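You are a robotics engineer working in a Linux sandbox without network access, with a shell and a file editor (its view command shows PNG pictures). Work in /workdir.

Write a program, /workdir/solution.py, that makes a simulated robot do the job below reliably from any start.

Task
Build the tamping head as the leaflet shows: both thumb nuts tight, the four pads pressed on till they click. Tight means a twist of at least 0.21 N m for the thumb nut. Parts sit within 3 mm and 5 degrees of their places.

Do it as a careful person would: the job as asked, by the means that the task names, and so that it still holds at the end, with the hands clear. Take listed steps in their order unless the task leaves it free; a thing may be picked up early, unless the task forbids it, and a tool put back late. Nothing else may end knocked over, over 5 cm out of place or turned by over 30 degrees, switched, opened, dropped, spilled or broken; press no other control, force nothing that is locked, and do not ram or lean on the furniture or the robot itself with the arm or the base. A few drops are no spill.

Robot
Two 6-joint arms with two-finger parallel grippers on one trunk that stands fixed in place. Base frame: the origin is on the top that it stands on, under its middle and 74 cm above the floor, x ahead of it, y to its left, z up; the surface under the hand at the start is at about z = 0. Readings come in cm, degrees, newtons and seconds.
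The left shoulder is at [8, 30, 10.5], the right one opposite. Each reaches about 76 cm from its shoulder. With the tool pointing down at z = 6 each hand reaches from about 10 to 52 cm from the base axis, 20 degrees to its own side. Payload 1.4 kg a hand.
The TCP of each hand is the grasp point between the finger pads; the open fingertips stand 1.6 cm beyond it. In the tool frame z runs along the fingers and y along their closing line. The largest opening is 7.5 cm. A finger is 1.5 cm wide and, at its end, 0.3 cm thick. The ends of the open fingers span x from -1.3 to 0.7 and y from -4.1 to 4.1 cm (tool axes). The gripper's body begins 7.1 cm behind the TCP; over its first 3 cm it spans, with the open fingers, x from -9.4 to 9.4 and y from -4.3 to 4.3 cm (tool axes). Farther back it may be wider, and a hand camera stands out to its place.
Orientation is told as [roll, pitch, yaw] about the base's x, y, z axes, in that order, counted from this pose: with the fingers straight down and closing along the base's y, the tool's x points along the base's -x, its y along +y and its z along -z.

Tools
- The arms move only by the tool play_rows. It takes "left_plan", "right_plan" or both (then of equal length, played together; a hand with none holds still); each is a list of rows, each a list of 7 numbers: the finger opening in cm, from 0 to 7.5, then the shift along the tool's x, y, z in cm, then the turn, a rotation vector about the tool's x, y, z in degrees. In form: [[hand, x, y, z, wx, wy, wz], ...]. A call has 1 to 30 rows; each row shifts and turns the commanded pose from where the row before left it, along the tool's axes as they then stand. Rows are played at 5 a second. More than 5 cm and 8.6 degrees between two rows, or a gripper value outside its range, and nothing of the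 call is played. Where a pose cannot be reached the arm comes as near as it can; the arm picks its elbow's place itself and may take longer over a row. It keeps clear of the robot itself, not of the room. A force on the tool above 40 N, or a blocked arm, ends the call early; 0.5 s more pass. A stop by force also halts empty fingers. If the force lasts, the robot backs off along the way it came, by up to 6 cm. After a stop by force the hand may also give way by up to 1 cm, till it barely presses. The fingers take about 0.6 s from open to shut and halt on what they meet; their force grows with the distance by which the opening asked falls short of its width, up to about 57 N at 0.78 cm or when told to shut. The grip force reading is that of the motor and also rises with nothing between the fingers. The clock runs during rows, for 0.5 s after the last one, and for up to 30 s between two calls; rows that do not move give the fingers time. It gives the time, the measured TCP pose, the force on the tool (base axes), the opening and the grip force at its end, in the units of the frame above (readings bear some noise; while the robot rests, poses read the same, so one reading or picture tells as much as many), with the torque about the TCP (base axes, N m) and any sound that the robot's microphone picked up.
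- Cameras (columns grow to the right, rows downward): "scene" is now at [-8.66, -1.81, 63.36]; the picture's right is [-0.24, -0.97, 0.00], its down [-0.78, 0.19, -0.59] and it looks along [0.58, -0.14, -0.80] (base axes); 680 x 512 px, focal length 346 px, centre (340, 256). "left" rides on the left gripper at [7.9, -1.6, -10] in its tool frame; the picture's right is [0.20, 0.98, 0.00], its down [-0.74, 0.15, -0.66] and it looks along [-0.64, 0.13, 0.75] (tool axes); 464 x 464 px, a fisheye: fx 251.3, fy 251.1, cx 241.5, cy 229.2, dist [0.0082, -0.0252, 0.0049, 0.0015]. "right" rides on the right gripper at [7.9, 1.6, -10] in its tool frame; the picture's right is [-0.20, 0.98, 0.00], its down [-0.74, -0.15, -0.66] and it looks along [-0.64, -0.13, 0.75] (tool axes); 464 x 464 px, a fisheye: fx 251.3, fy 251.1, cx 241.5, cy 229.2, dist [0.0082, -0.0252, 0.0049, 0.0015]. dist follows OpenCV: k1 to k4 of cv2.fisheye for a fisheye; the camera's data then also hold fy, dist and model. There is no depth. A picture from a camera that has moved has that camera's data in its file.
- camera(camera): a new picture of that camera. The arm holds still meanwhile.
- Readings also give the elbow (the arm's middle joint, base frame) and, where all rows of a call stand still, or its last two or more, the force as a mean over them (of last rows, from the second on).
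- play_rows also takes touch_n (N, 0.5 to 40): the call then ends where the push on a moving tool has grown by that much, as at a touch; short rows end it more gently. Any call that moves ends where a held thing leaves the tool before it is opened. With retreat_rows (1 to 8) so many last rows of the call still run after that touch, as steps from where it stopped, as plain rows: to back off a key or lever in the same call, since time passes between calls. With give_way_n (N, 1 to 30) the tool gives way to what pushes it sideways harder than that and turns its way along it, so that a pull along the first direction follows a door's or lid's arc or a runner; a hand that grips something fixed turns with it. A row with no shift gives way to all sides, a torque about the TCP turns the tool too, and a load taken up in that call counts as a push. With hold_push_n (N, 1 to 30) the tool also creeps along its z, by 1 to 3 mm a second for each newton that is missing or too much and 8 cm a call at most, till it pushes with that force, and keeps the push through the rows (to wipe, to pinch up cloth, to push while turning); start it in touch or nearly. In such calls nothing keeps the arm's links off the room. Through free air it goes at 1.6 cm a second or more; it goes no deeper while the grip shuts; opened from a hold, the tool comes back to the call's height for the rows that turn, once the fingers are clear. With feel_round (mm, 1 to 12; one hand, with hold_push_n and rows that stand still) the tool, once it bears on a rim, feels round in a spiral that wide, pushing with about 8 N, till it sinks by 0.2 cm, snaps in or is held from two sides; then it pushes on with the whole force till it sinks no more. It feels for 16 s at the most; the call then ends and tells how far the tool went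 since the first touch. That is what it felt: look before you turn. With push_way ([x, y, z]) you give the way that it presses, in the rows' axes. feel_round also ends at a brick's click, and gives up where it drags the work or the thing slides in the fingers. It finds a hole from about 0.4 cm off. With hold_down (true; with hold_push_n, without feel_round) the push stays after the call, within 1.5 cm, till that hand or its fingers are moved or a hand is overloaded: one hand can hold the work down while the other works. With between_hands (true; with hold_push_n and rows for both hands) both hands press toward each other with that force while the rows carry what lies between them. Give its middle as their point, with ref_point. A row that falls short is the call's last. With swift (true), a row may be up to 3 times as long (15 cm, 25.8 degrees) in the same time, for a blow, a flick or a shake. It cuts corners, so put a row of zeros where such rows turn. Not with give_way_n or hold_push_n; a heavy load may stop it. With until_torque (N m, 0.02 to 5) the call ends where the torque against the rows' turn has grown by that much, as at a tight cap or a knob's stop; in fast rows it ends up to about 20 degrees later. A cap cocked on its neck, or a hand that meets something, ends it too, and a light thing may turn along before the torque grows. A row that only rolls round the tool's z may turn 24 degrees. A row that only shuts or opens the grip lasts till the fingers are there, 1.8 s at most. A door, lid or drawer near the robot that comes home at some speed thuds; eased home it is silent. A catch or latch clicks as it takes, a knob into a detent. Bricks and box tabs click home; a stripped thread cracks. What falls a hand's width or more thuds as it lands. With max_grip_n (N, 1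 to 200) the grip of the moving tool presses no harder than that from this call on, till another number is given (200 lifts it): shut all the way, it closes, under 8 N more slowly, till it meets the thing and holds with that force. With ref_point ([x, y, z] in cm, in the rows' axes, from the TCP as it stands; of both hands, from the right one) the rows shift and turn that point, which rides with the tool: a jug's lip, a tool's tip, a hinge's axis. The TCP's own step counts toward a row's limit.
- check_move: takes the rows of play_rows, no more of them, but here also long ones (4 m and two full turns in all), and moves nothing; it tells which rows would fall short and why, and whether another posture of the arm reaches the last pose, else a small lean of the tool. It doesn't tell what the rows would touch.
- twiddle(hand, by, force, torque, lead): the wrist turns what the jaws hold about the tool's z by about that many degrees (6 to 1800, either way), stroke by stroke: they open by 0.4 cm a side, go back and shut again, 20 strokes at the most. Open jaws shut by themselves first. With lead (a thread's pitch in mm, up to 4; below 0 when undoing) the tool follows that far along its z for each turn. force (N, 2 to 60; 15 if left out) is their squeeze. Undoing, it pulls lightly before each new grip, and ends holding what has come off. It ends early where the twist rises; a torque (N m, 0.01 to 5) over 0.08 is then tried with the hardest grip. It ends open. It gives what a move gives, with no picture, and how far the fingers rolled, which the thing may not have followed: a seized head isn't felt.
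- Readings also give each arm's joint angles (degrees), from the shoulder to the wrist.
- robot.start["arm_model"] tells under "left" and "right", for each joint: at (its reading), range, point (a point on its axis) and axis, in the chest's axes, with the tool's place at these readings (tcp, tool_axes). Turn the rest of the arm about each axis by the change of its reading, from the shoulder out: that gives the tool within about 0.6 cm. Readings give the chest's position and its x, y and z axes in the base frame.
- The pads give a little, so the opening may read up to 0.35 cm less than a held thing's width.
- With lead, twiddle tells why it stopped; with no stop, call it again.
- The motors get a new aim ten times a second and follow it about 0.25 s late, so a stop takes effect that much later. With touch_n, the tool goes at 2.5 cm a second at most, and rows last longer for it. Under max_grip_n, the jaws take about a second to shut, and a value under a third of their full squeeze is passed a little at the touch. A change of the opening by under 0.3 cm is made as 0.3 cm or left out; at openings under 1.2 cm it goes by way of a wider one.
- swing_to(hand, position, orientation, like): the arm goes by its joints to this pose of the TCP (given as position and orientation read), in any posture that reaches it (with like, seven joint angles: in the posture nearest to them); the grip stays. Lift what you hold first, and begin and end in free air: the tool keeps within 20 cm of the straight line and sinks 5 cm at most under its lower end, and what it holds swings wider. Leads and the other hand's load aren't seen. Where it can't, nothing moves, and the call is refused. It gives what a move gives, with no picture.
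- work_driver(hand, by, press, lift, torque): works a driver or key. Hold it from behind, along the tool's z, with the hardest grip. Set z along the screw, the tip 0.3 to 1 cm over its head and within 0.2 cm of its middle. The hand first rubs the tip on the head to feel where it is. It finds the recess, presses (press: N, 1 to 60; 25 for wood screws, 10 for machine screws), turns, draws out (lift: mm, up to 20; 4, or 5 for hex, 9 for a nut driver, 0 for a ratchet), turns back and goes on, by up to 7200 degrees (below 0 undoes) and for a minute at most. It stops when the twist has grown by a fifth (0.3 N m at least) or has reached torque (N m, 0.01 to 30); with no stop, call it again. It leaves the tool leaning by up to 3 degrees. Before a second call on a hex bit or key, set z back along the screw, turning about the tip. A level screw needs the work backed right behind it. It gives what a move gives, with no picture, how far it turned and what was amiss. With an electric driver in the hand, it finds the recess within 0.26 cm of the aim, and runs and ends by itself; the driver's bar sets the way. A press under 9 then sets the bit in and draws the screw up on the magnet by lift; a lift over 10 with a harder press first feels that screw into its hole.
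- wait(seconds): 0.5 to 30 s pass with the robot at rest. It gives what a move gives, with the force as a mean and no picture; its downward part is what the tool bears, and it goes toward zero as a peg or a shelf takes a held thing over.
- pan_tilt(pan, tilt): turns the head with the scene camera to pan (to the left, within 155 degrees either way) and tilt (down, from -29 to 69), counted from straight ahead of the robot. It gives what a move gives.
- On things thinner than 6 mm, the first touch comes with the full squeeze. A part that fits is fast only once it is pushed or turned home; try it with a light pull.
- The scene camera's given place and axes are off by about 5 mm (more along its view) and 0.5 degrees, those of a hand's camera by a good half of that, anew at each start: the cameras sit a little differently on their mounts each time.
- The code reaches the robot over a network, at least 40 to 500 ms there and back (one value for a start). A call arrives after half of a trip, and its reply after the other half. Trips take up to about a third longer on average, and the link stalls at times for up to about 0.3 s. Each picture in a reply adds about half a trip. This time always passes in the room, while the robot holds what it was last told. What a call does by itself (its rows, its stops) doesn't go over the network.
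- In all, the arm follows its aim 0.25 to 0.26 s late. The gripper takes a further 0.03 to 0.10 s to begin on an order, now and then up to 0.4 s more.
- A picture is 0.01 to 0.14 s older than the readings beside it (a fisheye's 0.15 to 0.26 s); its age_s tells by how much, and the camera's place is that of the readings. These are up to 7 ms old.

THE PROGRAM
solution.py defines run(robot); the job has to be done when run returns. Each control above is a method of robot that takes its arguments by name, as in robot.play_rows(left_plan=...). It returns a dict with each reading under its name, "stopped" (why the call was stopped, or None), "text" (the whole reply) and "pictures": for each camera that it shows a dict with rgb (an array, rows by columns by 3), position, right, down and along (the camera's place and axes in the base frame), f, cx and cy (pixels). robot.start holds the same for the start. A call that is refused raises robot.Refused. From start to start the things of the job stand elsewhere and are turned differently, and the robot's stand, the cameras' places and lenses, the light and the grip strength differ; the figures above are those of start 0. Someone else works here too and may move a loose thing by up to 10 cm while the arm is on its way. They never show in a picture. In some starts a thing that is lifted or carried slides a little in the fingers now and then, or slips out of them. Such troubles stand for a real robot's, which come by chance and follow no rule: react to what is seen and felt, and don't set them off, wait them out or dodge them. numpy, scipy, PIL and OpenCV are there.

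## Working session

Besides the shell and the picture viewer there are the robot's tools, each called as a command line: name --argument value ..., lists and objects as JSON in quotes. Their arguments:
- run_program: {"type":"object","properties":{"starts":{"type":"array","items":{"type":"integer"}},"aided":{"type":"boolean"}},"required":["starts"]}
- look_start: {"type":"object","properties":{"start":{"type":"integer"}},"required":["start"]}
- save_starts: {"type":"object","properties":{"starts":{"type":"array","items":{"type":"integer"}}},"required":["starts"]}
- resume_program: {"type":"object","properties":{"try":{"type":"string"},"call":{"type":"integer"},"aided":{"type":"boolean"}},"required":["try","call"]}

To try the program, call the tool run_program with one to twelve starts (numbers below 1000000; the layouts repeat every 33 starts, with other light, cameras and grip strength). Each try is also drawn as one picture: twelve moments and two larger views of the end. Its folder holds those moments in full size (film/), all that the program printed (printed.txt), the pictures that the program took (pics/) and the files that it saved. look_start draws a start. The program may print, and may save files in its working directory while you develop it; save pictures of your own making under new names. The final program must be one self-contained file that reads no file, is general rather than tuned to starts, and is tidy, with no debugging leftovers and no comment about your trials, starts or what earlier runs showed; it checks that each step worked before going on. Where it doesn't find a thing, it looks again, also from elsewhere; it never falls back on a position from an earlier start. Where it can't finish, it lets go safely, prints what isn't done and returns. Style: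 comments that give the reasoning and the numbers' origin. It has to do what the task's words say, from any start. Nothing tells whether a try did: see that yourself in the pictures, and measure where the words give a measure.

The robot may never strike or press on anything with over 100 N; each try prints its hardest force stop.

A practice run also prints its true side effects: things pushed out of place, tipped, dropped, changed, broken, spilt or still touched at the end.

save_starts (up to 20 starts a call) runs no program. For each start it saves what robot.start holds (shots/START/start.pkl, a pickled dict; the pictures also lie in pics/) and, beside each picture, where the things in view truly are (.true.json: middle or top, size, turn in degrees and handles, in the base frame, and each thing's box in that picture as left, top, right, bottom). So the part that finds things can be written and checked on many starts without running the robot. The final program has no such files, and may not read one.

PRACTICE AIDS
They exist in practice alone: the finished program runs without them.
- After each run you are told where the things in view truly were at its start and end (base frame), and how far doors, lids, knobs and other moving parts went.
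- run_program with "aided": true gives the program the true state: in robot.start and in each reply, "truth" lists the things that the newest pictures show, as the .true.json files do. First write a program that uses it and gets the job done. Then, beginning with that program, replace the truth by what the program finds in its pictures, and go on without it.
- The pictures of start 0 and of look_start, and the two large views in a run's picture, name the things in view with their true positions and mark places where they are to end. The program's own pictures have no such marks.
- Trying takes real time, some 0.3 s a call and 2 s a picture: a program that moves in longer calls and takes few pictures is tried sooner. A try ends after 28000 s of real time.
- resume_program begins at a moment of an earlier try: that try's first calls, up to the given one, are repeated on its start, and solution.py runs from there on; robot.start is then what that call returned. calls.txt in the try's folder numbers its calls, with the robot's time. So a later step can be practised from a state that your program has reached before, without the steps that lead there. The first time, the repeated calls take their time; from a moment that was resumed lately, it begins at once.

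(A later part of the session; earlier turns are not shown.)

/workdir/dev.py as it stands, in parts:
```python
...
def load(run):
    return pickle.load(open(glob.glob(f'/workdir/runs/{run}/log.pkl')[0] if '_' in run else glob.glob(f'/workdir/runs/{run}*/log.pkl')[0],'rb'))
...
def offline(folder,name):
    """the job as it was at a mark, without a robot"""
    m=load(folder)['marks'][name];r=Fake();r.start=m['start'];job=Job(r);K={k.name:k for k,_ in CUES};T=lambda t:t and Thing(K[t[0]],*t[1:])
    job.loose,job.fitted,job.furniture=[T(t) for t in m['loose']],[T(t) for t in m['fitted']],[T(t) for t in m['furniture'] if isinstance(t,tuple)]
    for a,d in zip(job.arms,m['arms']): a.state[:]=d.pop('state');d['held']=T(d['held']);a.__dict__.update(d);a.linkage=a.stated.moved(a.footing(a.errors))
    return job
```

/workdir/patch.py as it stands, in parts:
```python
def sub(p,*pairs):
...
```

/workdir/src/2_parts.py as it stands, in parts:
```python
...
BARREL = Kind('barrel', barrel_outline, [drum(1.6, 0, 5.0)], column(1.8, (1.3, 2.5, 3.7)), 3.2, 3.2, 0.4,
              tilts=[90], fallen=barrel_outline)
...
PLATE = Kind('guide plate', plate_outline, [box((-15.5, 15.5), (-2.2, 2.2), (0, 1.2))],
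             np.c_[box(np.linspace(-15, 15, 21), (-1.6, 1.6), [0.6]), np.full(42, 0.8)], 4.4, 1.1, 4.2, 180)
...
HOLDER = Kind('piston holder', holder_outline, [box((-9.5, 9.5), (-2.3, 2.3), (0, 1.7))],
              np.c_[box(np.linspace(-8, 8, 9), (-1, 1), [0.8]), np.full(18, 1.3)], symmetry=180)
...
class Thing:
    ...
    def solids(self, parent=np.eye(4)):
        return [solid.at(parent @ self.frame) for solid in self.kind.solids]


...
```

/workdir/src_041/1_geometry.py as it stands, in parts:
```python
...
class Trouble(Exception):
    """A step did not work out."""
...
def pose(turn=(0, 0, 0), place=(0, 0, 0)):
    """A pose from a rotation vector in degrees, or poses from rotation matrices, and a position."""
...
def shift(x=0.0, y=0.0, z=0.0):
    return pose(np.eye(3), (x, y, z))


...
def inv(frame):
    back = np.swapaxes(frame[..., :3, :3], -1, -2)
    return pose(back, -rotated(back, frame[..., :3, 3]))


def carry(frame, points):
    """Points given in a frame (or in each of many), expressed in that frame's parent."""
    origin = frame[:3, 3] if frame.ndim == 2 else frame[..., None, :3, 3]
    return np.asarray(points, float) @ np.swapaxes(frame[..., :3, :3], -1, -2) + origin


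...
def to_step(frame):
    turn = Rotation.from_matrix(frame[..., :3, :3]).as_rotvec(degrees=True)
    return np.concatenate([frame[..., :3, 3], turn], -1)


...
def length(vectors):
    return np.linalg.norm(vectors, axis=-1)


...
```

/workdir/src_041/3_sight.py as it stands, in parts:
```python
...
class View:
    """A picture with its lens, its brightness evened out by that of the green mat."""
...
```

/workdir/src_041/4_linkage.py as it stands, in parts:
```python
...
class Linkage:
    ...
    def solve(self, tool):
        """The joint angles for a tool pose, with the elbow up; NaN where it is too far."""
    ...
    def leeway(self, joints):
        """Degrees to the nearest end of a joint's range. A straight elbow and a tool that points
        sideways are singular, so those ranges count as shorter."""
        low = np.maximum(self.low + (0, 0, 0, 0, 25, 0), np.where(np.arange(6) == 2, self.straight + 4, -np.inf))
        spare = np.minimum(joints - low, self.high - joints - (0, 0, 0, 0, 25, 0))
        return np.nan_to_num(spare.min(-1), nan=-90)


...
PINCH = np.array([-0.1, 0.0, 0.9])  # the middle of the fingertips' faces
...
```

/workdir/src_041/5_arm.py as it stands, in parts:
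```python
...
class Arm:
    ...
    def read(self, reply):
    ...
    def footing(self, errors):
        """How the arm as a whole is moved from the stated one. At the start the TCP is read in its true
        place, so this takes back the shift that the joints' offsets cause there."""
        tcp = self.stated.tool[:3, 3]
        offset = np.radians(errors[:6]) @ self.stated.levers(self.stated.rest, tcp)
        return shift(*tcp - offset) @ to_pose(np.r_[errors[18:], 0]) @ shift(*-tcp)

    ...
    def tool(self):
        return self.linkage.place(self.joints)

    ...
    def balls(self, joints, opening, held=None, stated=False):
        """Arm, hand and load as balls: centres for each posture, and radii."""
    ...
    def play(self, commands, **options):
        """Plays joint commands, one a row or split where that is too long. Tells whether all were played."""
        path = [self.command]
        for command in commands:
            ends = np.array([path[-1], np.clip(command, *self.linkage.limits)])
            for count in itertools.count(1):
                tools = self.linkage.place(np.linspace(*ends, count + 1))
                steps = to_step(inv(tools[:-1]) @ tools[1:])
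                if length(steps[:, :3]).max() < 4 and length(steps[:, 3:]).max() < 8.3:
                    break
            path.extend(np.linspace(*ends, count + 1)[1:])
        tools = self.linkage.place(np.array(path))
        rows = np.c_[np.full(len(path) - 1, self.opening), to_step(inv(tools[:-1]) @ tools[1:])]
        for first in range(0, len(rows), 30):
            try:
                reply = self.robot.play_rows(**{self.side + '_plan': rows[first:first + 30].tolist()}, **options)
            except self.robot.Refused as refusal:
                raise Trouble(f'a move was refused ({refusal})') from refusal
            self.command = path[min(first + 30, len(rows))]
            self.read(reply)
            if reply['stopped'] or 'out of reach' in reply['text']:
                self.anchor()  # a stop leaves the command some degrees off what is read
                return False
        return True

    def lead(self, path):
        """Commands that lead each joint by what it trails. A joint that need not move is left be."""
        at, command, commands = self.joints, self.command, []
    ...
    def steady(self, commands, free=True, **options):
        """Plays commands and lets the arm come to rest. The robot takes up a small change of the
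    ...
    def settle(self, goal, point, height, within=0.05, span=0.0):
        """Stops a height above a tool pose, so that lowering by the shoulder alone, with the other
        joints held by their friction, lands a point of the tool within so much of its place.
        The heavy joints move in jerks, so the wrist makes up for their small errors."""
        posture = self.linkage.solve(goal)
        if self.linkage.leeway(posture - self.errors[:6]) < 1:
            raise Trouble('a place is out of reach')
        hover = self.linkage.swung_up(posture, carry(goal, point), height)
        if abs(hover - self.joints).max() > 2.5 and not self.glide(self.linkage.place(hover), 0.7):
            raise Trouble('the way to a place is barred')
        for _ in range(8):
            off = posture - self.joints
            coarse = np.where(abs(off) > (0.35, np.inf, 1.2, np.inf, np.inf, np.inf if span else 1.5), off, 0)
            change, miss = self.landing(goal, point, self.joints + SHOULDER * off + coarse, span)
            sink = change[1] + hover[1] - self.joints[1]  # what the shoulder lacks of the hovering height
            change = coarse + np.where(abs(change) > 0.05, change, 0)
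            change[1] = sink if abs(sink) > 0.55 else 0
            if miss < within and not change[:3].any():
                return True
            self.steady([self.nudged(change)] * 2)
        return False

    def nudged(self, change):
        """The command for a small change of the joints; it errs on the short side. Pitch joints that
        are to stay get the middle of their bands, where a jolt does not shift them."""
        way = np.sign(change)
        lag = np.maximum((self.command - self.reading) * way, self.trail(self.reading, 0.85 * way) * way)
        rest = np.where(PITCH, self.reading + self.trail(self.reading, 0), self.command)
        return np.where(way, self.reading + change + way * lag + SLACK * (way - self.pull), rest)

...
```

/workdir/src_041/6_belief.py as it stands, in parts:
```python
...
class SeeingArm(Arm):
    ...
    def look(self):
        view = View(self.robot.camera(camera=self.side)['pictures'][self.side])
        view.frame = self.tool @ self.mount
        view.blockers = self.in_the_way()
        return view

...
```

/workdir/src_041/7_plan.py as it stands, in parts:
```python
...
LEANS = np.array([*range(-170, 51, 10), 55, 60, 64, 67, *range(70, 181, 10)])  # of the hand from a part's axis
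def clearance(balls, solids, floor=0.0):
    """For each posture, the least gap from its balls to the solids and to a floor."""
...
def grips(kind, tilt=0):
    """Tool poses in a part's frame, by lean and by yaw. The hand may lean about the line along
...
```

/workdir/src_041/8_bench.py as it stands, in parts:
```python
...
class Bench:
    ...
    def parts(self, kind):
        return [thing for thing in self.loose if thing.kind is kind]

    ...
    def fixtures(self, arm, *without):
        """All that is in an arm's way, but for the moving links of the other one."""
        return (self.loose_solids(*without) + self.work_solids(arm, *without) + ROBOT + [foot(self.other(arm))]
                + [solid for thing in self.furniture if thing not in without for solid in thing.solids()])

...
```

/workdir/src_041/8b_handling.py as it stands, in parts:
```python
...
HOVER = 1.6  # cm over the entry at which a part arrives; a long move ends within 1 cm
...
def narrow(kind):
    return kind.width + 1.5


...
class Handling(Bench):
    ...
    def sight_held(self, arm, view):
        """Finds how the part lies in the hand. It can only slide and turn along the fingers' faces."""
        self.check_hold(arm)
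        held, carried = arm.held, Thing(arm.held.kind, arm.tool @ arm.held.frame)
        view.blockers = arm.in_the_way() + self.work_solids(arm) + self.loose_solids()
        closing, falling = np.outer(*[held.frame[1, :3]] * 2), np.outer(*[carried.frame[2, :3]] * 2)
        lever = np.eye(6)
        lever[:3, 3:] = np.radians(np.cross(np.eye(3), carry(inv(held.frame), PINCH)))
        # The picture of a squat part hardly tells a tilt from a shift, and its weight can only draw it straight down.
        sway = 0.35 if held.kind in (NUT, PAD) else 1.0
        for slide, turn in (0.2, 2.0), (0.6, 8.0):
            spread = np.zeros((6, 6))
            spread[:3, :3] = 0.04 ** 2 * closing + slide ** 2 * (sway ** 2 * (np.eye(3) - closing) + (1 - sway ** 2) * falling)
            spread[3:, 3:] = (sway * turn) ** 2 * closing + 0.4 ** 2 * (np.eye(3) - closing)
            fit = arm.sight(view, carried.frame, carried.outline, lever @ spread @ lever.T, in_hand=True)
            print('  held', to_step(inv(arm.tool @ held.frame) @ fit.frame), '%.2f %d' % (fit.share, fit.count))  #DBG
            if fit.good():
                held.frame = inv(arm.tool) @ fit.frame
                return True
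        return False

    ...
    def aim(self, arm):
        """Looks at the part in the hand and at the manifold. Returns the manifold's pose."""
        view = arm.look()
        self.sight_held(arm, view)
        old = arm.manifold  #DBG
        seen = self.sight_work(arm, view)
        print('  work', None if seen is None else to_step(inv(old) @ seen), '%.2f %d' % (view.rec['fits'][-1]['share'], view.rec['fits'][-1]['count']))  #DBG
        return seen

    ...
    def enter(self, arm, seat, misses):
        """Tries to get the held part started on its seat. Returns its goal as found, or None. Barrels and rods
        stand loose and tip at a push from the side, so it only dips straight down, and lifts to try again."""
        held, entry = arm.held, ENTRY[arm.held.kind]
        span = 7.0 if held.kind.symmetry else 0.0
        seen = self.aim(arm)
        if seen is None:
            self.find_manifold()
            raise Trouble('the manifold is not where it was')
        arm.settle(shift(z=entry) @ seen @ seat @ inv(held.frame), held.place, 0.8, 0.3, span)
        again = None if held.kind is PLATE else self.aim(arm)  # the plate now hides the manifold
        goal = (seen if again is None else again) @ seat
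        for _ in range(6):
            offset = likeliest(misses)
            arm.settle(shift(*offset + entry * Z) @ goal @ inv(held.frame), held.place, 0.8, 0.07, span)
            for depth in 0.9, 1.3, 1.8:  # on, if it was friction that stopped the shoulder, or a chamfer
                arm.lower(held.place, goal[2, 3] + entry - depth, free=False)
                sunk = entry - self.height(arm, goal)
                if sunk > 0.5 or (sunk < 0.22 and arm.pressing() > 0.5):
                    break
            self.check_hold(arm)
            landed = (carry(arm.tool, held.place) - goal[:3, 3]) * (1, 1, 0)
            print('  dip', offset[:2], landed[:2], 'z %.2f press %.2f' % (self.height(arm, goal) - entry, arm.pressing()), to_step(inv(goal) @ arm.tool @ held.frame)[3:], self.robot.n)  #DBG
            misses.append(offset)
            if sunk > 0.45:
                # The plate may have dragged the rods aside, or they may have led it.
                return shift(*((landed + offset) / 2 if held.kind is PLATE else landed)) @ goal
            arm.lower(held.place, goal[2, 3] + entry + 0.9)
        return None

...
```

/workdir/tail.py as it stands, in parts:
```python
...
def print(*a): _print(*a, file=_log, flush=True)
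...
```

```bash
cd /workdir && sed -n 95,161p src/3_sight.py; cat tail.py
```

```text
        steps, each = steps[2:-2], np.arange(len(pixels))
        peaks = drop[:, 1:-1] * (drop[:, 1:-1] >= drop[:, :-2]) * (drop[:, 1:-1] > drop[:, 2:])
        best = np.argmax(peaks * np.exp(-0.5 * (steps[1:-1] / reach) ** 2), 1) + 1
        before, top, after = (drop[each, best + k] for k in (-1, 0, 1))
        offset = steps[best] + np.clip(0.25 * (before - after) / np.minimum(before - 2 * top + after, -1e-6), -0.5, 0.5)
        return pixels + offset[:, None] * normals, peaks[each, best - 1]

    def search(self, frame, outline, spread):
        """Coarse to fine, the pose whose outline meets the most edges. spread is the covariance
        of the step, in its own frame, that takes frame to the true pose."""
        root, reach, strayed = np.linalg.cholesky(spread), np.inf, np.zeros(6)
        while reach > 2.3:
            edges = self.visible(frame, outline)
            if len(edges) < 8:
                break
            edges = edges[np.linspace(0, len(edges) - 1, min(len(edges), 120)).astype(int)]
            pixels, normals = self.drawn(frame, edges)
            rates = self.rates(frame, edges[:, :3]) @ root
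            squares, axes = np.linalg.eigh(np.einsum('npk,npl->kl', rates, rates) / len(edges))
            sizes = np.sqrt(np.maximum(squares, 1e-9))  # px for one deviation along each axis
            widths = np.minimum(3 * sizes, reach)
            gauge = 1.5  # half the px between tries, widened till there are few enough of them
            while np.prod(2 * np.round(widths / gauge / 2) + 1) > 15000:
                gauge *= 1.1
            counts = np.round(widths / gauge / 2)
            grid = np.meshgrid(*(np.arange(-n, n + 1) * 2 * gauge / size for n, size in zip(counts, sizes)))
            steps = np.stack(grid, -1).reshape(-1, 6) @ axes.T
            moved = pixels + (steps @ rates.reshape(-1, 6).T).reshape(len(steps), -1, 2)
            change = self.colours(moved - 1.3 * gauge * normals) - self.colours(moved + 1.3 * gauge * normals)
            score = np.clip(np.nan_to_num(np.einsum('snc,nc->sn', change, edges[:, 9:])), -1, 2.5).mean(1)
            best = steps[np.argmax(score - 0.012 * ((strayed + steps) ** 2).sum(1))]
            frame, strayed, reach = frame @ to_pose(root @ best), strayed + best, min(reach / 2, 3 * gauge) * (gauge > 1.5)
        return frame

    def find(self, expected, outline, spread):
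        return self.fit(expected, outline, spread, self.search(expected, outline, spread), (6, 4, 3, 2, 2))

    def fit(self, expected, outline, spread, start=None, reaches=(4, 3, 2, 2)):
        """Fits an outline to the picture's edges, held towards expected by spread."""
        prior = np.linalg.inv(spread)
        frame = expected if start is None else start
        edges = self.visible(frame, outline)
        if len(edges) < 8:
            return Fit(expected, spread, 0, 0.0)
        for reach in reaches:
            pixels, normals = self.drawn(frame, edges)
            found, strength = self.edges_near(pixels, normals, edges[:, 9:], reach)
            rates = np.einsum('npk,np->nk', self.rates(frame, edges[:, :3]), normals)
            for power in (1, 1, 2, 2):
                miss = ((found - self.pixels(carry(frame, edges[:, :3]))) * normals).sum(1)
                weight = np.clip(strength - 0.7, 0, 1) / (1 + (miss / (0.35 * reach)) ** 2) ** power / EDGE_NOISE ** 2
                knowledge = prior + rates.T @ (rates * weight[:, None])
                pull = rates.T @ (weight * miss) - prior @ to_step(inv(expected) @ frame)
                frame = frame @ to_pose(np.linalg.solve(knowledge, pull))
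        met = (strength > 1) & (abs(miss) < 1)
        return Fit(frame, np.linalg.inv(knowledge), met.sum(), met.mean())


class Fit:
    """A fitted pose, its covariance, and how many (and what share) of the samples met an edge."""

    def __init__(self, frame, covariance, count, share):
        self.frame, self.covariance, self.count, self.share = frame, covariance, count, share

    def good(self, share=0.5, count=15):
        return bool(self.share >= share and self.count >= count)



# ======== development harness
import pickle, time, traceback
np.set_printoptions(precision=2, suppress=True, linewidth=170)
LOG = dict(calls=[], views=[], marks={})
KINDS = {k.name: k for k,_ in CUES}
_print = print; _log = open('log.txt', 'w')
def print(*a): _print(*a, file=_log, flush=True)
class Rec:
    def __init__(s, robot): s._r = robot; s.n = 0; s.start = robot.start; s.Refused = robot.Refused
    def __getattr__(s, k):
        f = getattr(s._r, k)
        def g(**kw):
            try: r = f(**kw)
            except s.Refused as e: s.n += 1; print('  #%d %s REFUSED' % (s.n, k), str(e)[:200]); raise
            s.n += 1
            if s.n > 2200: raise RuntimeError('too many calls')
            if r.get('heard'): print('  #%d heard' % s.n, r['heard'])
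            if k == 'camera' and 'truth' in r: LOG.setdefault('truth', {})[s.n] = r['truth']
            LOG['calls'].append((s.n, k, kw, {a: b for a, b in r.items() if a not in ('pictures', 'truth')}))
            if k == 'camera': s.pic = r['pictures'][kw['camera']]
            if k == 'camera' and kw['camera'] == 'scene': LOG.setdefault('scenes', []).append((s.n, s.pic))
            odd = [l for l in r['text'].split('\n') if l and l.split(':')[0] not in r and 'allow a turn' not in l]
            if odd and k != 'camera': print('  #%d %s' % (s.n, k), ' | '.join(odd)[:420])
            return r
        return g
_look = SeeingArm.look
def look(self, *a, **k):
    v = _look(self, *a, **k)
    v.rec = dict(n=self.robot.n, side=self.side, pic=self.robot.pic, tool=self.tool, mount=self.mount, gap=self.gap, fits=[],
                 manifold=self.manifold, held=self.held and (self.held.kind.name, self.held.frame))
    LOG['views'].append(v.rec); return v
SeeingArm.look = look
_find = View.find
def find(self, expected, outline, spread):
    f = _find(self, expected, outline, spread)
    if hasattr(self, 'rec'):
        e = self.visible(f.frame, outline); p, n = self.drawn(f.frame, e)
        ok = np.zeros(0, bool)
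        if len(e):
            q, st = self.edges_near(p, n, e[:, 9:], 2); ok = (st > 1) & (abs(((q - p) * n).sum(1)) < 1)
        self.rec['fits'].append(dict(name=outline.__name__, camera=self.frame, expected=expected, spread=spread, frame=f.frame, cov=f.covariance, share=f.share, count=f.count, px=p, ok=ok,
                                     blockers=[(b.corners, b.planes) for b in self.blockers]))
    return f
View.find = find
def th(t): return t and (t.kind.name, t.frame.copy(), t.doubt)
def mark(job, name):
    LOG['marks'][name] = dict(n=job.robot.n, start=job.robot.start, stood=list(job.stood), loose=[th(t) for t in job.loose], fitted=[th(t) for t in job.fitted], furniture=[th(t) for t in job.furniture],
        arms=[dict(state=a.state.copy(), spread=a.spread.copy(), manifold=a.manifold, calibrated=a.calibrated, opening=a.opening, command=a.command, reading=a.reading, gap=a.gap, habit=a.habit, held=th(a.held)) for a in job.arms])
    print('MARK', name, 'call', job.robot.n)
def restore(robot, folder, name):
    m = pickle.load(open('/workdir/runs/%s/log.pkl' % folder, 'rb'))['marks'][name]
    robot.resumed = robot.start; robot.start = m['start']; robot.n = m['n']; job = Job(robot); T = lambda t: t and Thing(KINDS[t[0]], *t[1:])
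    job.loose, job.fitted, job.furniture = [T(t) for t in m['loose']], [T(t) for t in m['fitted']], [T(t) for t in m['furniture'] if isinstance(t, tuple)]
    for a, d in zip(job.arms, m['arms']):
        a.state[:] = d.pop('state'); d['held'] = T(d['held']); a.__dict__.update(d); a.linkage = a.stated.moved(a.footing(a.errors)); a.reply = robot.resumed
    job.stood = m['stood']
    return job
main = run
def run(robot):
    robot = Rec(robot); t = time.time()
    end = 'ok'
    try: main(robot)
    except Exception as e: print(traceback.format_exc()[-1500:]); end = repr(e)[:100]
    _print(end, 'last', list(LOG['marks'])[-2:], 'troubles', sum(k.startswith('trou') for k in LOG['marks']), 'real %.0f' % (time.time() - t))
    pickle.dump(LOG, open('log.pkl', 'wb'))

def start_number(robot, among):
    for s in among:
        st = pickle.load(open('/workdir/shots/%d/start.pkl' % s, 'rb'))
        a, b = (cv2.resize(np.asarray(x['pictures']['scene']['rgb'], np.float32), (68, 51), interpolation=cv2.INTER_AREA) for x in (st, robot.start))
        if abs(a - b).mean() < 2: return s
```

```bash
cd /workdir && python - <<'E'
import glob,re,pickle
import numpy as np
tot=0
for f in sorted(glob.glob('runs/0[34][0-9]_start*/log.txt')):
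    if int(f[5:8])<30: continue
    T=open(f).read().split('\n');pk=None;kind=None
    for i,l in enumerate(T):
        m=re.match(r'plan (barrel|piston rod|guide plate|thumb nut|tamping pad|pad)',l)
        if m: kind=m.group(1)
        if l.startswith('  picked'): pk=int(l.split()[-1]);tot+=1
        if re.match(r'  #\d+ play_rows',l) and ('left the' in l or 'leaves' in l or 'slip' in l or 'no longer' in l): print(f[5:-8],kind,'picked',pk,l[:150])
        if l.startswith('TROUBLE') and 'slipped out' in l: print('   ',f[5:-8],kind,'picked',pk,l[:70])
print(tot)
E
```

```text
    032_start13 piston rod picked 219 TROUBLE a piston rod has slipped out of the hand 224 ~~~~~~~~~~~~~~~^^
    036_start14 barrel picked 56 TROUBLE a barrel has slipped out of the hand 58 ~~~~~~~~~~~~~~~^^^^^
    036_start8 piston rod picked 275 TROUBLE a piston rod has slipped out of the hand 277 ~~~~~~~~~~~~~~~^^
    038_start13 piston rod picked 191 TROUBLE a piston rod has slipped out of the hand 194 ~~~~~~~~~~~~~~~^^
    038_start13 thumb nut picked 394 TROUBLE a thumb nut has slipped out of the hand 397 ~~~~~~~~~~~~~~~^^^
    038_start9 piston rod picked 243 TROUBLE a piston rod has slipped out of the hand 246 ~~~~~~~~~~~~~~~^^
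    038_start9 piston rod picked 297 TROUBLE a piston rod has slipped out of the hand 300 ~~~~~~~~~~~~~~~^^
    039_start39 piston rod picked 202 TROUBLE a piston rod has slipped out of the hand 205 ~~~~~~~~~~~~~~~^^
    039_start45 piston rod picked 248 TROUBLE a piston rod has slipped out of the hand 251 ~~~~~~~~~~~~~~~^^
    039_start52 piston rod picked 159 TROUBLE a piston rod has slipped out of the hand 162 ~~~~~~~~~~~~~~~^^
    040_start24 barrel picked 141 TROUBLE a barrel has slipped out of the hand 144 ~~~~~~~~~~~~~~~^^^^^
    040_start24 piston rod picked 340 TROUBLE a piston rod has slipped out of the hand 343 ~~~~~~~~~~~~~~~^^
    040_start8 thumb nut picked 473 TROUBLE a thumb nut has slipped out of the hand 476 ~~~~~~~~~~~~~~~^^^
    040_start8 thumb nut picked 497 TROUBLE a thumb nut has slipped out of the hand 500 ~~~~~~~~~~~~~~~^^^
    041_start9 piston rod picked 395 TROUBLE a piston rod has slipped out of the hand 398 ~~~~~~~~~~~~~~~^^
1062
```

```bash
cd /workdir && for f in runs/03[6-9]_start*/log.txt runs/04*_start*/log.txt; do grep -B2 "stopped on its way" $f | grep -v "^MARK\|^Trying" | cut -c1-170 | sed "s|^|${f:5:11} |"; done | head -30; echo; cat runs/03[89]_start*/log.txt runs/04*_start*/log.txt | grep "^TROUBLE" | sed -E 's/ [0-9]+ .*//' | sort | uniq -c | sort -rn
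```

```text
036_start2/ TROUBLE the right arm was stopped on its way 2381 ^^^^^^^^^^^^^^^^^^^^^^^^^^^^^^^^^^^^^^^^
036_start2/ TROUBLE the right arm was stopped on its way 2385 ^^^^^^^^^^^^^^^^^^^^^^^^^^^^^^^^^^^^^^^^
036_start2/ TROUBLE the right arm was stopped on its way 2389 ^^^^^^^^^^^^^^^^^^^^^^^^^^^^^^^^^^^^^^^^
036_start2/ TROUBLE the right arm was stopped on its way 2393 ^^^^^^^^^^^^^^^^^^^^^^^^^^^^^^^^^^^^^^^^
036_start2/ TROUBLE the right arm was stopped on its way 2397 ^^^^^^^^^^^^^^^^^^^^^^^^^^^^^^^^^^^^^^^^
036_start2/ TROUBLE the right arm was stopped on its way 2401 ^^^^^^^^^^^^^^^^^^^^^^^^^^^^^^^^^^^^^^^^
036_start2/ TROUBLE the right arm was stopped on its way 2405 ^^^^^^^^^^^^^^^^^^^^^^^^^^^^^^^^^^^^^^^^
036_start2/ Giving up, as the right arm was stopped on its way. Not done: pressing the pads on.
036_start2/ TROUBLE the right arm was stopped on its way 2409 ^^^^^^^^^^^^^^^^^^^^^^^^^^^^^^^^^^^^^^^^
036_start2/ TROUBLE the right arm was stopped on its way 2413 ^^^^^^^^^^^^^^^^^^^^^^^^^^^^^^^^^^^^^^^^
036_start2/ TROUBLE the right arm was stopped on its way 2417 ^^^^^^^^^^^^^^^^^^^^^^^^^^^^^^^^^^^^^^^^
036_start2/ TROUBLE the right arm was stopped on its way 2421 ^^^^^^^^^^^^^^^^^^^^^^^^^^^^^^^^^^^^^^^^
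036_start2/ TROUBLE the right arm was stopped on its way 2425 ^^^^^^^^^^^^^^^^^^^^^^^^^^^^^^^^^^^^^^^^
036_start2/ TROUBLE the right arm was stopped on its way 2429 ^^^^^^^^^^^^^^^^^^^^^^^^^^^^^^^^^^^^^^^^
036_start2/ TROUBLE the right arm was stopped on its way 2433 ^^^^^^^^^^^^^^^^^^^^^^^^^^^^^^^^^^^^^^^^
036_start2/ TROUBLE the right arm was stopped on its way 2437 ^^^^^^^^^^^^^^^^^^^^^^^^^^^^^^^^^^^^^^^^
036_start2/ The hands could not be withdrawn, as the right arm was stopped on its way.
036_start8/   picked [-0.02  0.06 -0.18 -0.06 -0.03  0.1 ] 3.02 92
036_start8/   held [-0.02  0.06  0.01  0.16  0.04 -0.04] 1.00 35
036_start8/ TROUBLE the left arm was stopped on its way 95 ~~~~~~~~~~~^^^^^^^^^^^^^
038_start9/   picked [-0.04  0.06 -0.04 -0.21 -0.27 -0.05] 4.37 372
038_start9/   held [-0.03 -0.   -0.02  0.13 -0.06  0.05] 0.83 219
038_start9/ TROUBLE the left arm was stopped on its way 376 ~~~~~~~~~~~^^^^^^^^^^^^^
039_start56 plan pad 1.3 left [ -0.17 -17.  ] 20 9.0
039_start56 TROUBLE the left arm was stopped on its way 706 ~~~~~~~~~~~^^^^^^^^^^^^^^^^^^
040_start13   picked [-0.11 -0.01 -0.02 -0.14 -0.31  0.02] 3.04 221
040_start13   held [ 0.77 -0.05 -0.01  0.19 -7.32 -0.01] 0.71 36
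040_start13 TROUBLE the left arm was stopped on its way 228 ^^^^^^^^^^^^^^^^^^^^^^^^^^^^^^^^^^^^^^^^
040_start8/   picked [ 0.02 -0.06  0.09  1.14  0.05  0.76] 2.78 575
040_start8/   held [ 0.09  0.01 -0.    0.05  0.61 -0.01] 0.76 42

     53 TROUBLE TEST drop
     32 TROUBLE no arm can get a piston rod to its place
     21 TROUBLE no arm can get a barrel to its place
     16 TROUBLE a pad is not between the fingers
     13 TROUBLE no arm can get a guide plate to its place
     13 TROUBLE a thumb nut does not get tight
     12 TROUBLE the left hand cannot get there
     11 TROUBLE a barrel is not between the fingers
     10 TROUBLE the fingers slipped off a thumb nut
     10 TROUBLE a thumb nut rests otherwise than it seemed to
      9 TROUBLE a thumb nut is not between the fingers
      9 TROUBLE a pad rests otherwise than it seemed to
      9 TROUBLE a pad does not go home
      9 TROUBLE a barrel rests otherwise than it seemed to
      8 TROUBLE a piston rod has slipped out of the hand
      7 TROUBLE no barrel is to be seen
      7 TROUBLE a place is out of reach
      5 TROUBLE the left arm was stopped on its way
      5 TROUBLE no arm can get a thumb nut to its place
      5 TROUBLE a thumb nut is not to be seen on its stud
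      4 TROUBLE the right hand cannot get there
      4 TROUBLE the manifold is not where it was
      4 TROUBLE a pad is not where it was
      4 TROUBLE a barrel has been moved
      3 TROUBLE a thumb nut has slipped out of the hand
      3 TROUBLE a thumb nut has been moved
      2 TROUBLE the fingers did not close on a thumb nut
      2 TROUBLE a pad has been moved
      1 TROUBLE the way to a place is barred
      1 TROUBLE the right arm was stopped on its way
      1 TROUBLE the fingers did not close on a barrel
      1 TROUBLE a piston rod rests otherwise than it seemed to
      1 TROUBLE a piston rod is not between the fingers
      1 TROUBLE a guide plate rests otherwise than it seemed to
      1 TROUBLE a guide plate has not stayed in its place
      1 TROUBLE a guide plate has been moved
      1 TROUBLE a barrel has slipped out of the hand
```

```bash
cd /workdir && cat > p1.py <<'E'
from patch import sub
sub('8b_handling.py',
"""        view = arm.look()
        self.sight_held(arm, view)
        old = arm.manifold  #DBG
""","""        view, held = arm.look(), arm.held
        before = carry(held.frame, held.kind.balls[:, :3])
        shown = self.sight_held(arm, view) or held.kind is not PLATE
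        # Once an end of it hangs as low as the seat's rim, a move to the side would knock that over.
        if not shown or length(carry(held.frame, held.kind.balls[:, :3]) - before).max() > HOVER - 0.2:
            raise Trouble(f'a {held.kind.name} has slid in the fingers')
        old = arm.manifold  #DBG
""",
"for slide, turn in (0.2, 2.0), (0.6, 8.0):","for slide, turn in [(0.2, 2.0), (0.6, 8.0)] + [(0.8, 20.0)] * (held.kind is PLATE):",
"""            misses.append(offset)
""","""            if length(landed - offset) > 0.7:
                raise Trouble(f'something is in the way of a {held.kind.name}')
            misses.append(offset)
""")
sub('5_arm.py',
"""        for _ in range(8):
            off = posture""","""        for number in range(8):
            off = posture""",
"""                return True
            self.steady([self.nudged(change)] * 2)
        return False
""","""                return
            if number > 2: print('  settle slow', number, '%.2f' % miss, self.robot.n)  #DBG
            if miss > 1.0 and number > 2:
                raise Trouble('something holds the hand back')
            self.steady([self.nudged(change)] * 2)
""")
E
python p1.py; grep -n "settle(" src/*.py | cut -c1-140
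cat > t.py <<'E'
from dev import *
L=load('041_start14')
job=offline('041_start14','trouble463');arm=job.arms[0]
r=[v for v in L['views'] if v['n']==480][0]
rep=[c for c in L['calls'] if c[0]==479][0][3];arm.read(rep);arm.command=arm.reading
job.loose=[t for t in job.loose if t.kind is not PLATE]
for extra in (0,-20,-40,25,45,65):
    piv=shift(*PINCH)@pose((0,extra,0))@shift(*-PINCH)
    arm.held=Thing(PLATE,piv@r['held'][1]);f0=arm.held.frame
    v=View(r['pic']);v.frame=arm.tool@arm.mount
    print(extra,job.sight_held(arm,v),to_step(inv(r['held'][1])@arm.held.frame))
E
python t.py
```

```text
src/5_arm.py:193:    def settle(self, goal, point, height, within=0.05, span=0.0):
src/8b_handling.py:156:        arm.settle(tool, PINCH, 1.0, 0.2)
src/8b_handling.py:232:            arm.settle(part.frame @ grip, PINCH, 1.0, within, span)
src/8b_handling.py:339:        arm.settle(shift(z=entry) @ seen @ seat @ inv(held.frame), held.place, 0.8, 0.3, span)
src/8b_handling.py:344:            arm.settle(shift(*offset + entry * Z) @ goal @ inv(held.frame), held.place, 0.8, 0.07, span)
src/9_job.py:135:        arm.settle(arm.manifold @ nut.frame @ tools[0], PINCH, 0.8, 0.2)
src/9_job.py:143:            arm.settle(tools[0], PINCH, 0, 0.15)
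  held [ 0.16 -0.01 -0.66 -0.01 -5.86 -1.15] 0.31 79
  held [  0.4    0.01  -0.13  -0.17 -20.64  -0.72] 0.85 168
0 True [  0.4    0.01  -0.13  -0.17 -20.64  -0.72]
  held [-0.04  0.01 -0.19 -0.14 -0.69 -0.75] 0.85 162
-20 True [  0.4    0.    -0.12  -0.11 -20.69  -0.73]
  held [-0.02  0.05  0.47 -0.02  3.03 -0.14] 0.37 67
  held [-0.48  0.01 -0.11 -0.09 19.36 -0.76] 0.78 182
-40 True [  0.4    0.01  -0.13  -0.05 -20.64  -0.7 ]
  held [ 0.02  0.04  0.01  0.23 -0.58 -1.9 ] 0.22 65
  held [  0.88   0.     0.15  -0.25 -45.51  -0.7 ] 0.73 190
25 True [  0.4    0.01  -0.14  -0.28 -20.51  -0.72]
  held [-0.01 -0.   -0.06  0.    0.16  0.05] 0.01 4
  held [-0.73 -0.07 -0.58  0.19 16.53 -1.21] 0.11 32
  held [-0.1  -0.05 -1.9   0.1  14.85 -0.28] 0.12 38
45 False [-0.77  0.    0.32  0.25 45.   -0.09]
  held [ 0.04 -0.11 -0.18  0.02  3.   -0.81] 0.09 25
  held [ 0.25 -0.08 -0.9   0.08 -1.74 -1.23] 0.14 42
  held [-2.19 -0.09 -0.21  0.03  6.78 -0.67] 0.12 31
65 False [-0.99  0.01  0.62  0.36 65.   -0.13]
```

```bash
cd /workdir && cat > p1.py <<'E'
from patch import sub
sub('8b_handling.py',
"for slide, turn in [(0.2, 2.0), (0.6, 8.0)] + [(0.8, 20.0)] * (held.kind is PLATE):","for slide, turn in (0.2, 2.0), (0.6, 8.0):")
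E
python p1.py; grep -E "^TEST|^TROUBLE|^plan|^moved|^survey|^MARK" runs/041_start48/log.txt | grep -v "MARK trouble" | cut -c1-150 | head -30;  grep -E "^TEST|^TROUBLE|^plan|^moved|^survey" runs/041_start81/log.txt | cut -c1-170 | sed -n 1,16p; sed -n 120,134p src/8b_handling.py
```

```text
TEST ['drop', 'drop', np.str_('flip'), np.str_('drop')]
survey None [] [('leaflet', 53.0, -2.0), ('piston holder', 64.0, 29.0), ('carton', 29.0, -42.0), ('carton', -26.0, -46.0), ('carton', 12.0, -58.0)]
MARK ready call 47
plan barrel 0.3 left [37.5 39.5] 0 10 3.0
MARK rel3 call 71
plan barrel 5.0 left [68.75 45.  ] 0 50 (array([20.,  2.]), 0)
plan barrel 0.1 left [20.21  1.64] 0 10 -3.0
MARK rel2 call 123
plan barrel 8.9 left [73.67 15.  ] 0 60 (array([18.,  0.]), 0)
plan barrel 0.2 left [18.28 -0.6 ] 0 10 -9.0
MARK rel1 call 181
plan barrel 12.1 left [78.   29.75] 0 67 (array([48., 38.]), 0)
TROUBLE the left hand cannot get there 184 ^^^^^^^^^^^^^^^^^^^^^^^^^^^^^^^^^^^^^^^^
TROUBLE no arm can get a barrel to its place 188 ~~~~~~~~~^^^^^^^^^^^^^^^^^^^^^^^^^
survey None [] [('leaflet', 54.0, -2.0), ('piston holder', 66.0, 29.0), ('carton', 29.0, -42.0), ('carton', -26.0, -46.0), ('carton', 12.0, -58.0)]
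plan barrel 17.2 left [77.75 29.75] 0 67 (array([48., 38.]), 0)
TROUBLE the left hand cannot get there 197 ^^^^^^^^^^^^^^^^^^^^^^^^^^^^^^^^^^^^^^^^
TROUBLE no arm can get a barrel to its place 201 ~~~~~~~~~^^^^^^^^^^^^^^^^^^^^^^^^^
survey None [] [('leaflet', 54.0, -2.0), ('piston holder', 66.0, 29.0), ('carton', 29.0, -42.0), ('carton', -26.0, -46.0), ('carton', 12.0, -58.0)]
plan barrel 22.2 left [77.75 29.75] 0 67 (array([48., 38.]), 0)
TROUBLE the left hand cannot get there 210 ^^^^^^^^^^^^^^^^^^^^^^^^^^^^^^^^^^^^^^^^
TROUBLE no arm can get a barrel to its place 214 ~~~~~~~~~^^^^^^^^^^^^^^^^^^^^^^^^^
survey None [] [('leaflet', 54.0, -2.0), ('piston holder', 66.0, 29.0), ('carton', 29.0, -42.0), ('carton', -26.0, -46.0), ('carton', 12.0, -58.0)]
plan barrel 27.2 left [77.75 29.75] 0 67 (array([48., 38.]), 0)
TROUBLE the left hand cannot get there 223 ^^^^^^^^^^^^^^^^^^^^^^^^^^^^^^^^^^^^^^^^
TROUBLE no arm can get a barrel to its place 227 ~~~~~~~~~^^^^^^^^^^^^^^^^^^^^^^^^^
MARK end call 227
TEST ['drop', 'drop', np.str_('drop'), np.str_('drop')]
survey None [] [('leaflet', 54.0, -1.0), ('piston holder', 65.0, 30.0), ('carton', 30.0, -42.0), ('carton', -26.0, -45.0), ('carton', 11.0, -57.0)]
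plan barrel 0.3 left [38.25 40.25] 0 10 3.0
plan barrel 5.0 left [69.75 45.75] 0 50 (array([20.,  2.]), 0)
plan barrel 0.1 left [20.24  1.54] 0 10 -3.0
plan barrel 8.9 left [74.33 15.33] 0 60 (array([18.,  0.]), 0)
plan barrel 0.2 left [18.23 -0.54] 0 10 -9.0
plan barrel 12.1 left [78.5 30.5] 0 67 (array([46., 38.]), 0)
TROUBLE the left hand cannot get there 169 ^^^^^^^^^^^^^^^^^^^^^^^^^^^^^^^^^^^^^^^^
TEST shove 7.4 left [65.63 28.89 -0.22] [68.08 26.4  -0.22] [ 62.02  32.23   1.5   30.91 137.13 -11.25] 173
TEST shoved [68.49 26.38 -0.29] 0.8453253916803846 185
TROUBLE no arm can get a barrel to its place 185 ~~~~~~~~~^^^^^^^^^^^^^^^^^^^^^^^^^
survey None [] [('leaflet', 53.0, -2.0), ('piston holder', 68.0, 26.0), ('carton', 30.0, -42.0), ('carton', -26.0, -45.0), ('carton', 11.0, -57.0)]
plan barrel 17.2 left [79.25 30.75] 0 67 (array([46., 38.]), 0)
moved barrel [80.03 30.15 -0.16] [79.64 35.72 -0.22]
TROUBLE a barrel rests otherwise than it seemed to 200 ~~~~~~~~~~^^^^^^^^^^^^^^^^^
            tools = (part.frame @ grips(kind, part.tilt)).reshape(-1, 4, 4)
            costs = effort(arm, tools, LIFT, narrow(kind), self.fixtures(arm, *self.loose), guided=False)
            others = [thing for thing in self.loose if thing is not part]
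            if others and costs.min() < np.inf == self.picking(arm, part).min():
                balls = arm.balls(arm.linkage.solve(tools[np.argmin(costs)]), narrow(kind))
                nearest = min(others, key=lambda thing: clearance(balls, thing.solids(), -9))
                spots = [spot for spot in self.spots(nearest.kind, 60) if length(spot.place - part.place) > 22]
                moves.append(self.cheapest([nearest], [(mover, self.picking(mover, spot).min(1), spot)
                                                       for mover in self.ready_arms() for spot in spots]))
        return min(moves, key=lambda move: move[0])

    def shove(self, kind):
        """Slides the piston holder aside with the fingertips, once, if that clears the way to a part of this kind."""
        opening, pushes = 1.5, [(np.inf,)]
        tips = (shift(0, -4.3, 1.1) @ spins(NUT) @ pose(turns(Y, -LEANS) @ DOWN)[:, None] @ shift(*-PINCH)).reshape(-1, 4, 4)
```

```bash
cd /workdir && cat > t.py <<'E'
from dev import *
for run,mk in (('041_start48','trouble184'),('041_start48','trouble188'),('041_start48','trouble197'),('041_start81','trouble169'),('041_start81','trouble185')):
    job=offline(run,mk);arm=job.arms[0]
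    b=job.parts(BARREL)[0];h=[t for t in job.furniture if t.kind is HOLDER][0]
    print(run,mk,'barrel',b.place,'holder',to_step(h.frame)[[0,1,2,5]],'err',arm.errors[:6],'foot',to_step(arm.footing(arm.errors))[:3])
    for lean in (64,67,70):
        i=list(LEANS).index(lean);tools=b.frame@grips(BARREL)[i];J=arm.linkage.solve(tools);lw=arm.linkage.leeway(J-arm.errors[:6])
        k=np.argmax(lw)
        if lw[k]<-50: print('  ',lean,'unreachable');continue
        balls=arm.balls(J[k],narrow(BARREL))
        print('  ',lean,'leeway',np.sort(lw)[::-1][:4],'J',J[k],'gap holder %.2f floor %.2f'%(clearance(balls,h.solids(),-9),(balls[0][:,2]-balls[1]).min()),'all %.2f'%clearance(balls,job.fixtures(arm,b,h),-9))
L=load('041_start48');
import json
for n in sorted(L['truth'])[-3:]:
    print(n,[(t['name'],t['centre'],t.get('yaw')) for t in (L['truth'][n] if isinstance(L['truth'][n],list) else L['truth'][n]['things']) if t['centre'][0]>55])
E
python t.py 2>&1 | cut -c1-420
```

```text
041_start48 trouble184 barrel [79.65 30.25 -0.38] holder [65.78 28.97 -0.35 44.87] err [ 0.05  1.18 -0.28 -0.89 -1.04  1.06] foot [-0.43  0.49  0.24]
   64 unreachable
   67 leeway [ 16.99  12.91  12.3  -90.  ] J [ 0.19 72.28 34.45  6.71 90.18  0.41] gap holder -1.63 floor -0.28 all 2.47
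   70 leeway [ 19.69  16.27  15.78 -90.  ] J [ 0.19 72.21 37.15  1.07 90.2   0.4 ] gap holder -2.37 floor -1.02 all 2.49
041_start48 trouble188 barrel [79.59 30.22 -0.44] holder [65.78 28.97 -0.35 44.87] err [ 0.05  1.18 -0.28 -0.89 -1.04  1.06] foot [-0.43  0.49  0.24]
   64 unreachable
   67 leeway [ 17.79  13.91  13.31 -90.  ] J [ 0.22 71.95 35.25  6.24 90.2   0.42] gap holder -1.69 floor -0.34 all 2.54
   70 leeway [ 20.4  17.1  16.6 -90. ] J [ 0.22 71.93 37.86  0.65 90.22  0.41] gap holder -2.43 floor -1.09 all 2.55
041_start48 trouble197 barrel [79.71 30.18 -0.28] holder [65.78 28.91 -0.26 44.76] err [ 0.05  1.18 -0.28 -0.89 -1.04  1.06] foot [-0.43  0.49  0.24]
   64 unreachable
   67 leeway [ 16.1   11.84  11.1  -90.  ] J [ 0.25 72.62 33.56  7.26 90.22  0.42] gap holder -1.63 floor -0.19 all 2.40
   70 leeway [ 18.93  15.4   14.83 -90.  ] J [ 0.26 72.49 36.39  1.56 90.24  0.41] gap holder -2.37 floor -0.93 all 2.43
041_start81 trouble169 barrel [79.64 30.18 -0.26] holder [65.78 28.9  -0.23 44.72] err [ 0.04  1.31 -0.11 -1.25 -1.03  1.1 ] foot [-0.47  0.48  0.31]
   64 unreachable
   67 leeway [ 15.65  11.16  10.72 -90.  ] J [ 0.21 72.95 33.3   7.34 90.05  0.31] gap holder -1.64 floor -0.16 all 2.43
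   70 leeway [ 18.51  14.81  14.47 -90.  ] J [ 0.22 72.81 36.16  1.63 90.07  0.31] gap holder -2.38 floor -0.90 all 2.46
041_start81 trouble185 barrel [79.85 30.42 -0.31] holder [  68.49   26.38   -0.29 -133.91] err [ 0.04  1.31 -0.11 -1.25 -1.03  1.1 ] foot [-0.47  0.48  0.31]
   64 unreachable
   67 leeway [ 12.89   7.32   6.81 -90.  ] J [ 0.02 74.39 30.54  8.66 90.02  0.3 ] gap holder 0.32 floor -0.22 all 2.11
   70 leeway [ 16.12  11.86  11.51 -90.  ] J [ 0.02 74.06 33.77  2.76 90.04  0.3 ] gap holder -0.24 floor -0.96 all 2.18
220 [('piston rod', [57.7, 18.9, 3.8], 7.0), ('cylinder barrel', [79.6, 30.4, 2.5], -101.0)]
223 [('piston rod', [57.7, 18.9, 3.8], 7.0), ('cylinder barrel', [79.6, 30.4, 2.5], -101.0)]
225 [('piston rod', [57.7, 18.9, 3.8], 7.0), ('cylinder barrel', [79.6, 30.4, 2.5], -101.0)]
```

```bash
cd /workdir && grep -n "class Kind" -A62 src/2_parts.py | cut -c1-150; grep -n "^class Thing" -A45 src/2_parts.py | cut -c1-150; grep -n "effort(" src/*.py | cut -c1-170
```

```text
174:class Kind:
175-    """bodies: its convex pieces. balls: a cover of it (x, y, z, radius) for when it is carried.
176-    width and grip: how wide it is between the fingers, and how high above its foot they pinch it.
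177-    weight: in newtons. symmetry: after how many degrees of yaw it looks the same; 0 if it is round.
178-    give: by how much, at most, a grip reads short of its width.
179-    tilts and fallen: how far its axis may be from the upright once it has fallen over, and its outline then."""
180-
181-    def __init__(self, name, outline, bodies, balls=(), width=None, grip=None, weight=None, symmetry=0, give=0.5,
182-                 tilts=(), fallen=None):
183-        self.name, self.outline, self.balls, self.symmetry = name, outline, np.array(balls), symmetry
184-        self.width, self.grip, self.weight, self.give = width, grip, weight, give
185-        self.tilts, self.fallen = (0, *tilts), fallen
186-        self.solids, self.corners = [Solid(corners) for corners in bodies], np.vstack(bodies)
187-        self.top = self.corners[:, 2].max()
188-
189-    def resting(self, tilt, yaw, site):
190-        """The frame in which it rests on the mat with its middle over a site. Its y axis is level."""
191-        turn = turns(Z, yaw) @ turns(Y, tilt)
192-        lowest = (self.corners @ turns(Y, tilt)[2]).min()
193-        return pose(turn, (site - turn[..., 2] * self.top / 2) * (1, 1, 0) - lowest * Z)
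194-
195-    def fills(self, gap):
196-        """Whether shut fingers that are this far apart have such a part between them."""
197-        return -self.give < gap - self.width < 0.25
198-
199-
200-MANIFOLD = Kind('manifold', manifold_outline,
201-                [box((-15.5, 15.5), (-2.8, 2.8), (0, DECK)), box((-9.7, 9.7), (-3.4, 3.4), (0, 1.7))]
202-                + [drum(0.4, DECK, STUD_TOP, x) for x in STUDS], symmetry=180)
203-BARREL = Kind('barrel', barrel_outline, [drum(1.6, 0, 5.0)], column(1.8, (1.3, 2.5, 3.7)), 3.2, 3.2, 0.4,
204-              tilts=[90], fallen=barrel_outline)
205-ROD = Kind('piston rod', rod_outline, [drum(1.25, 0, 1.5), drum(0.6, 1.5, 7.6)],
206-           column(1.3, [0.9]) + column(0.7, (2.5, 4, 5.5, 7)), 1.2, 6.1, 0.7, tilts=[96], fallen=fallen_rod_outline)
207-PLATE = Kind('guide plate', plate_outline, [box((-15.5, 15.5), (-2.2, 2.2), (0, 1.2))],
208-             np.c_[box(np.linspace(-15, 15, 21), (-1.6, 1.6), [0.6]), np.full(42, 0.8)], 4.4, 1.1, 4.2, 180)
209-NUT = Kind('thumb nut', nut_outline, [drum(1.5, 0.65, 1.7), drum(0.8, 0, 0.65)], column(1.5, [1.2]), 3.0, 1.35, 0.6,
210-           tilts=[90, 47, 180], fallen=fallen_nut_outline)
211-PAD = Kind('pad', pad_outline, [drum(2.1, 1.1, 2.5), drum(1.2, 0, 1.1)], column(2.1, [1.8]), 4.2, 1.7, 0.3,
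212-           give=1.5, tilts=[90, 45, 180], fallen=fallen_pad_outline)
213-
214-# Things to keep clear of, with a margin for how roughly they are found. The leaflet's frame lies in
215-# the middle of its front edge; it leans back along y by 30 degrees, and the wall stands 22 cm behind that edge.
216-HOLDER = Kind('piston holder', holder_outline, [box((-9.5, 9.5), (-2.3, 2.3), (0, 1.7))],
217-              np.c_[box(np.linspace(-8, 8, 9), (-1, 1), [0.8]), np.full(18, 1.3)], symmetry=180)
218-CARTON = Kind('carton', None, [box((-9.5, 9.5), (-7.5, 7.5), (0, 9))], symmetry=180)
219-LEAFLET = Kind('leaflet', leaflet_outline,
220-               [np.vstack([box((-21.4, 21.4), (-0.8, 21), [0]), box((-21.4, 21.4), (14.5, 18), [27.5])]),
221-                box((-150, 150), (20, 60), (0, 150))], symmetry=360)
222-
223-
224-class Thing:
225-    def __init__(self, kind, frame, doubt=1.0):
226-        self.kind, self.frame, self.doubt = kind, frame, doubt  # doubt: how far off it may stand, one deviation
227-
228-    @property
229-    def place(self):
230-        return self.frame[:3, 3]
231-
232-    @property
233-    def site(self):
234-        """The point of the mat under its middle."""
235-        return carry(self.frame, self.kind.top / 2 * Z) * (1, 1, 0)
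236-
224:class Thing:
225-    def __init__(self, kind, frame, doubt=1.0):
226-        self.kind, self.frame, self.doubt = kind, frame, doubt  # doubt: how far off it may stand, one deviation
227-
228-    @property
229-    def place(self):
230-        return self.frame[:3, 3]
231-
232-    @property
233-    def site(self):
234-        """The point of the mat under its middle."""
235-        return carry(self.frame, self.kind.top / 2 * Z) * (1, 1, 0)
236-
237-    @property
238-    def tilt(self):
239-        """The nearest of the tilts at which it can rest."""
240-        actual = np.degrees(np.arccos(np.clip(self.frame[2, 2], -1, 1)))
241-        return min(self.kind.tilts, key=lambda tilt: abs(tilt - actual))
242-
243-    @property
244-    def outline(self):
245-        return self.kind.fallen if self.tilt else self.kind.outline
246-
247-    def solids(self, parent=np.eye(4)):
248-        return [solid.at(parent @ self.frame) for solid in self.kind.solids]
249-
250-
251-def joint_outline(things):
252-    """The outline of several things, without the edges that they hide from each other."""
253-    solids = [thing.solids() for thing in things]
254-
255-    def outline(eye):
256-        tables = []
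257-        for thing, own in zip(things, solids):
258-            own_outline = mouth_outline if thing.kind is BARREL else thing.kind.outline
259-            edges = own_outline(carry(inv(thing.frame), eye))
260-            turn = thing.frame[:3, :3].T
261-            edges = np.c_[carry(thing.frame, edges[:, :3]), edges[:, 3:6] @ turn, edges[:, 6:9] @ turn, edges[:, 9:]]
262-            others = [solid for group in solids if group is not own for solid in group]
263-            tables.append(edges[~hidden(others, eye, edges[:, :3])])
264-        return np.vstack(tables)
265-    return outline
266-
src/7_plan.py:84:def effort(arm, tools, lift, opening, solids, guided=True, lenient=False):
src/8b_handling.py:55:        costs = effort(arm, tools, LIFT, narrow(part.kind), solids, guided=False)
src/8b_handling.py:64:        costs = effort(arm, frame @ grips(kind), ENTRY[kind] + HOVER, narrow(kind), self.fixtures(arm))
src/8b_handling.py:121:            costs = effort(arm, tools, LIFT, narrow(kind), self.fixtures(arm, *self.loose), guided=False)
src/8b_handling.py:140:                costs = (effort(arm, frame @ tips, LIFT, opening, solids + holder.solids(), False)
src/8b_handling.py:141:                         + effort(arm, moved.frame @ shift(y=1.2) @ tips, LIFT, opening, solids, False))
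src/8b_handling.py:142:                then = effort(arm, part.frame @ grips(kind, part.tilt), LIFT, narrow(kind), solids + moved.solids(), False)
src/8b_handling.py:320:        best = self.easiest(arm, effort(arm, tools, lift, narrow(kind), self.fixtures(arm), lenient=True), tools)
src/8b_handling.py:384:        best = self.easiest(arm, effort(arm, tools, LIFT, narrow(kind), self.fixtures(arm), False, True), tools)
src/9_job.py:108:            costs = effort(arm, frame @ tools, NUT_START + 1.6, NUT_OPENING, self.fixtures(arm, nut))
src/9_job.py:238:        return min(spots, key=lambda spot: spot.tilt + effort(
```

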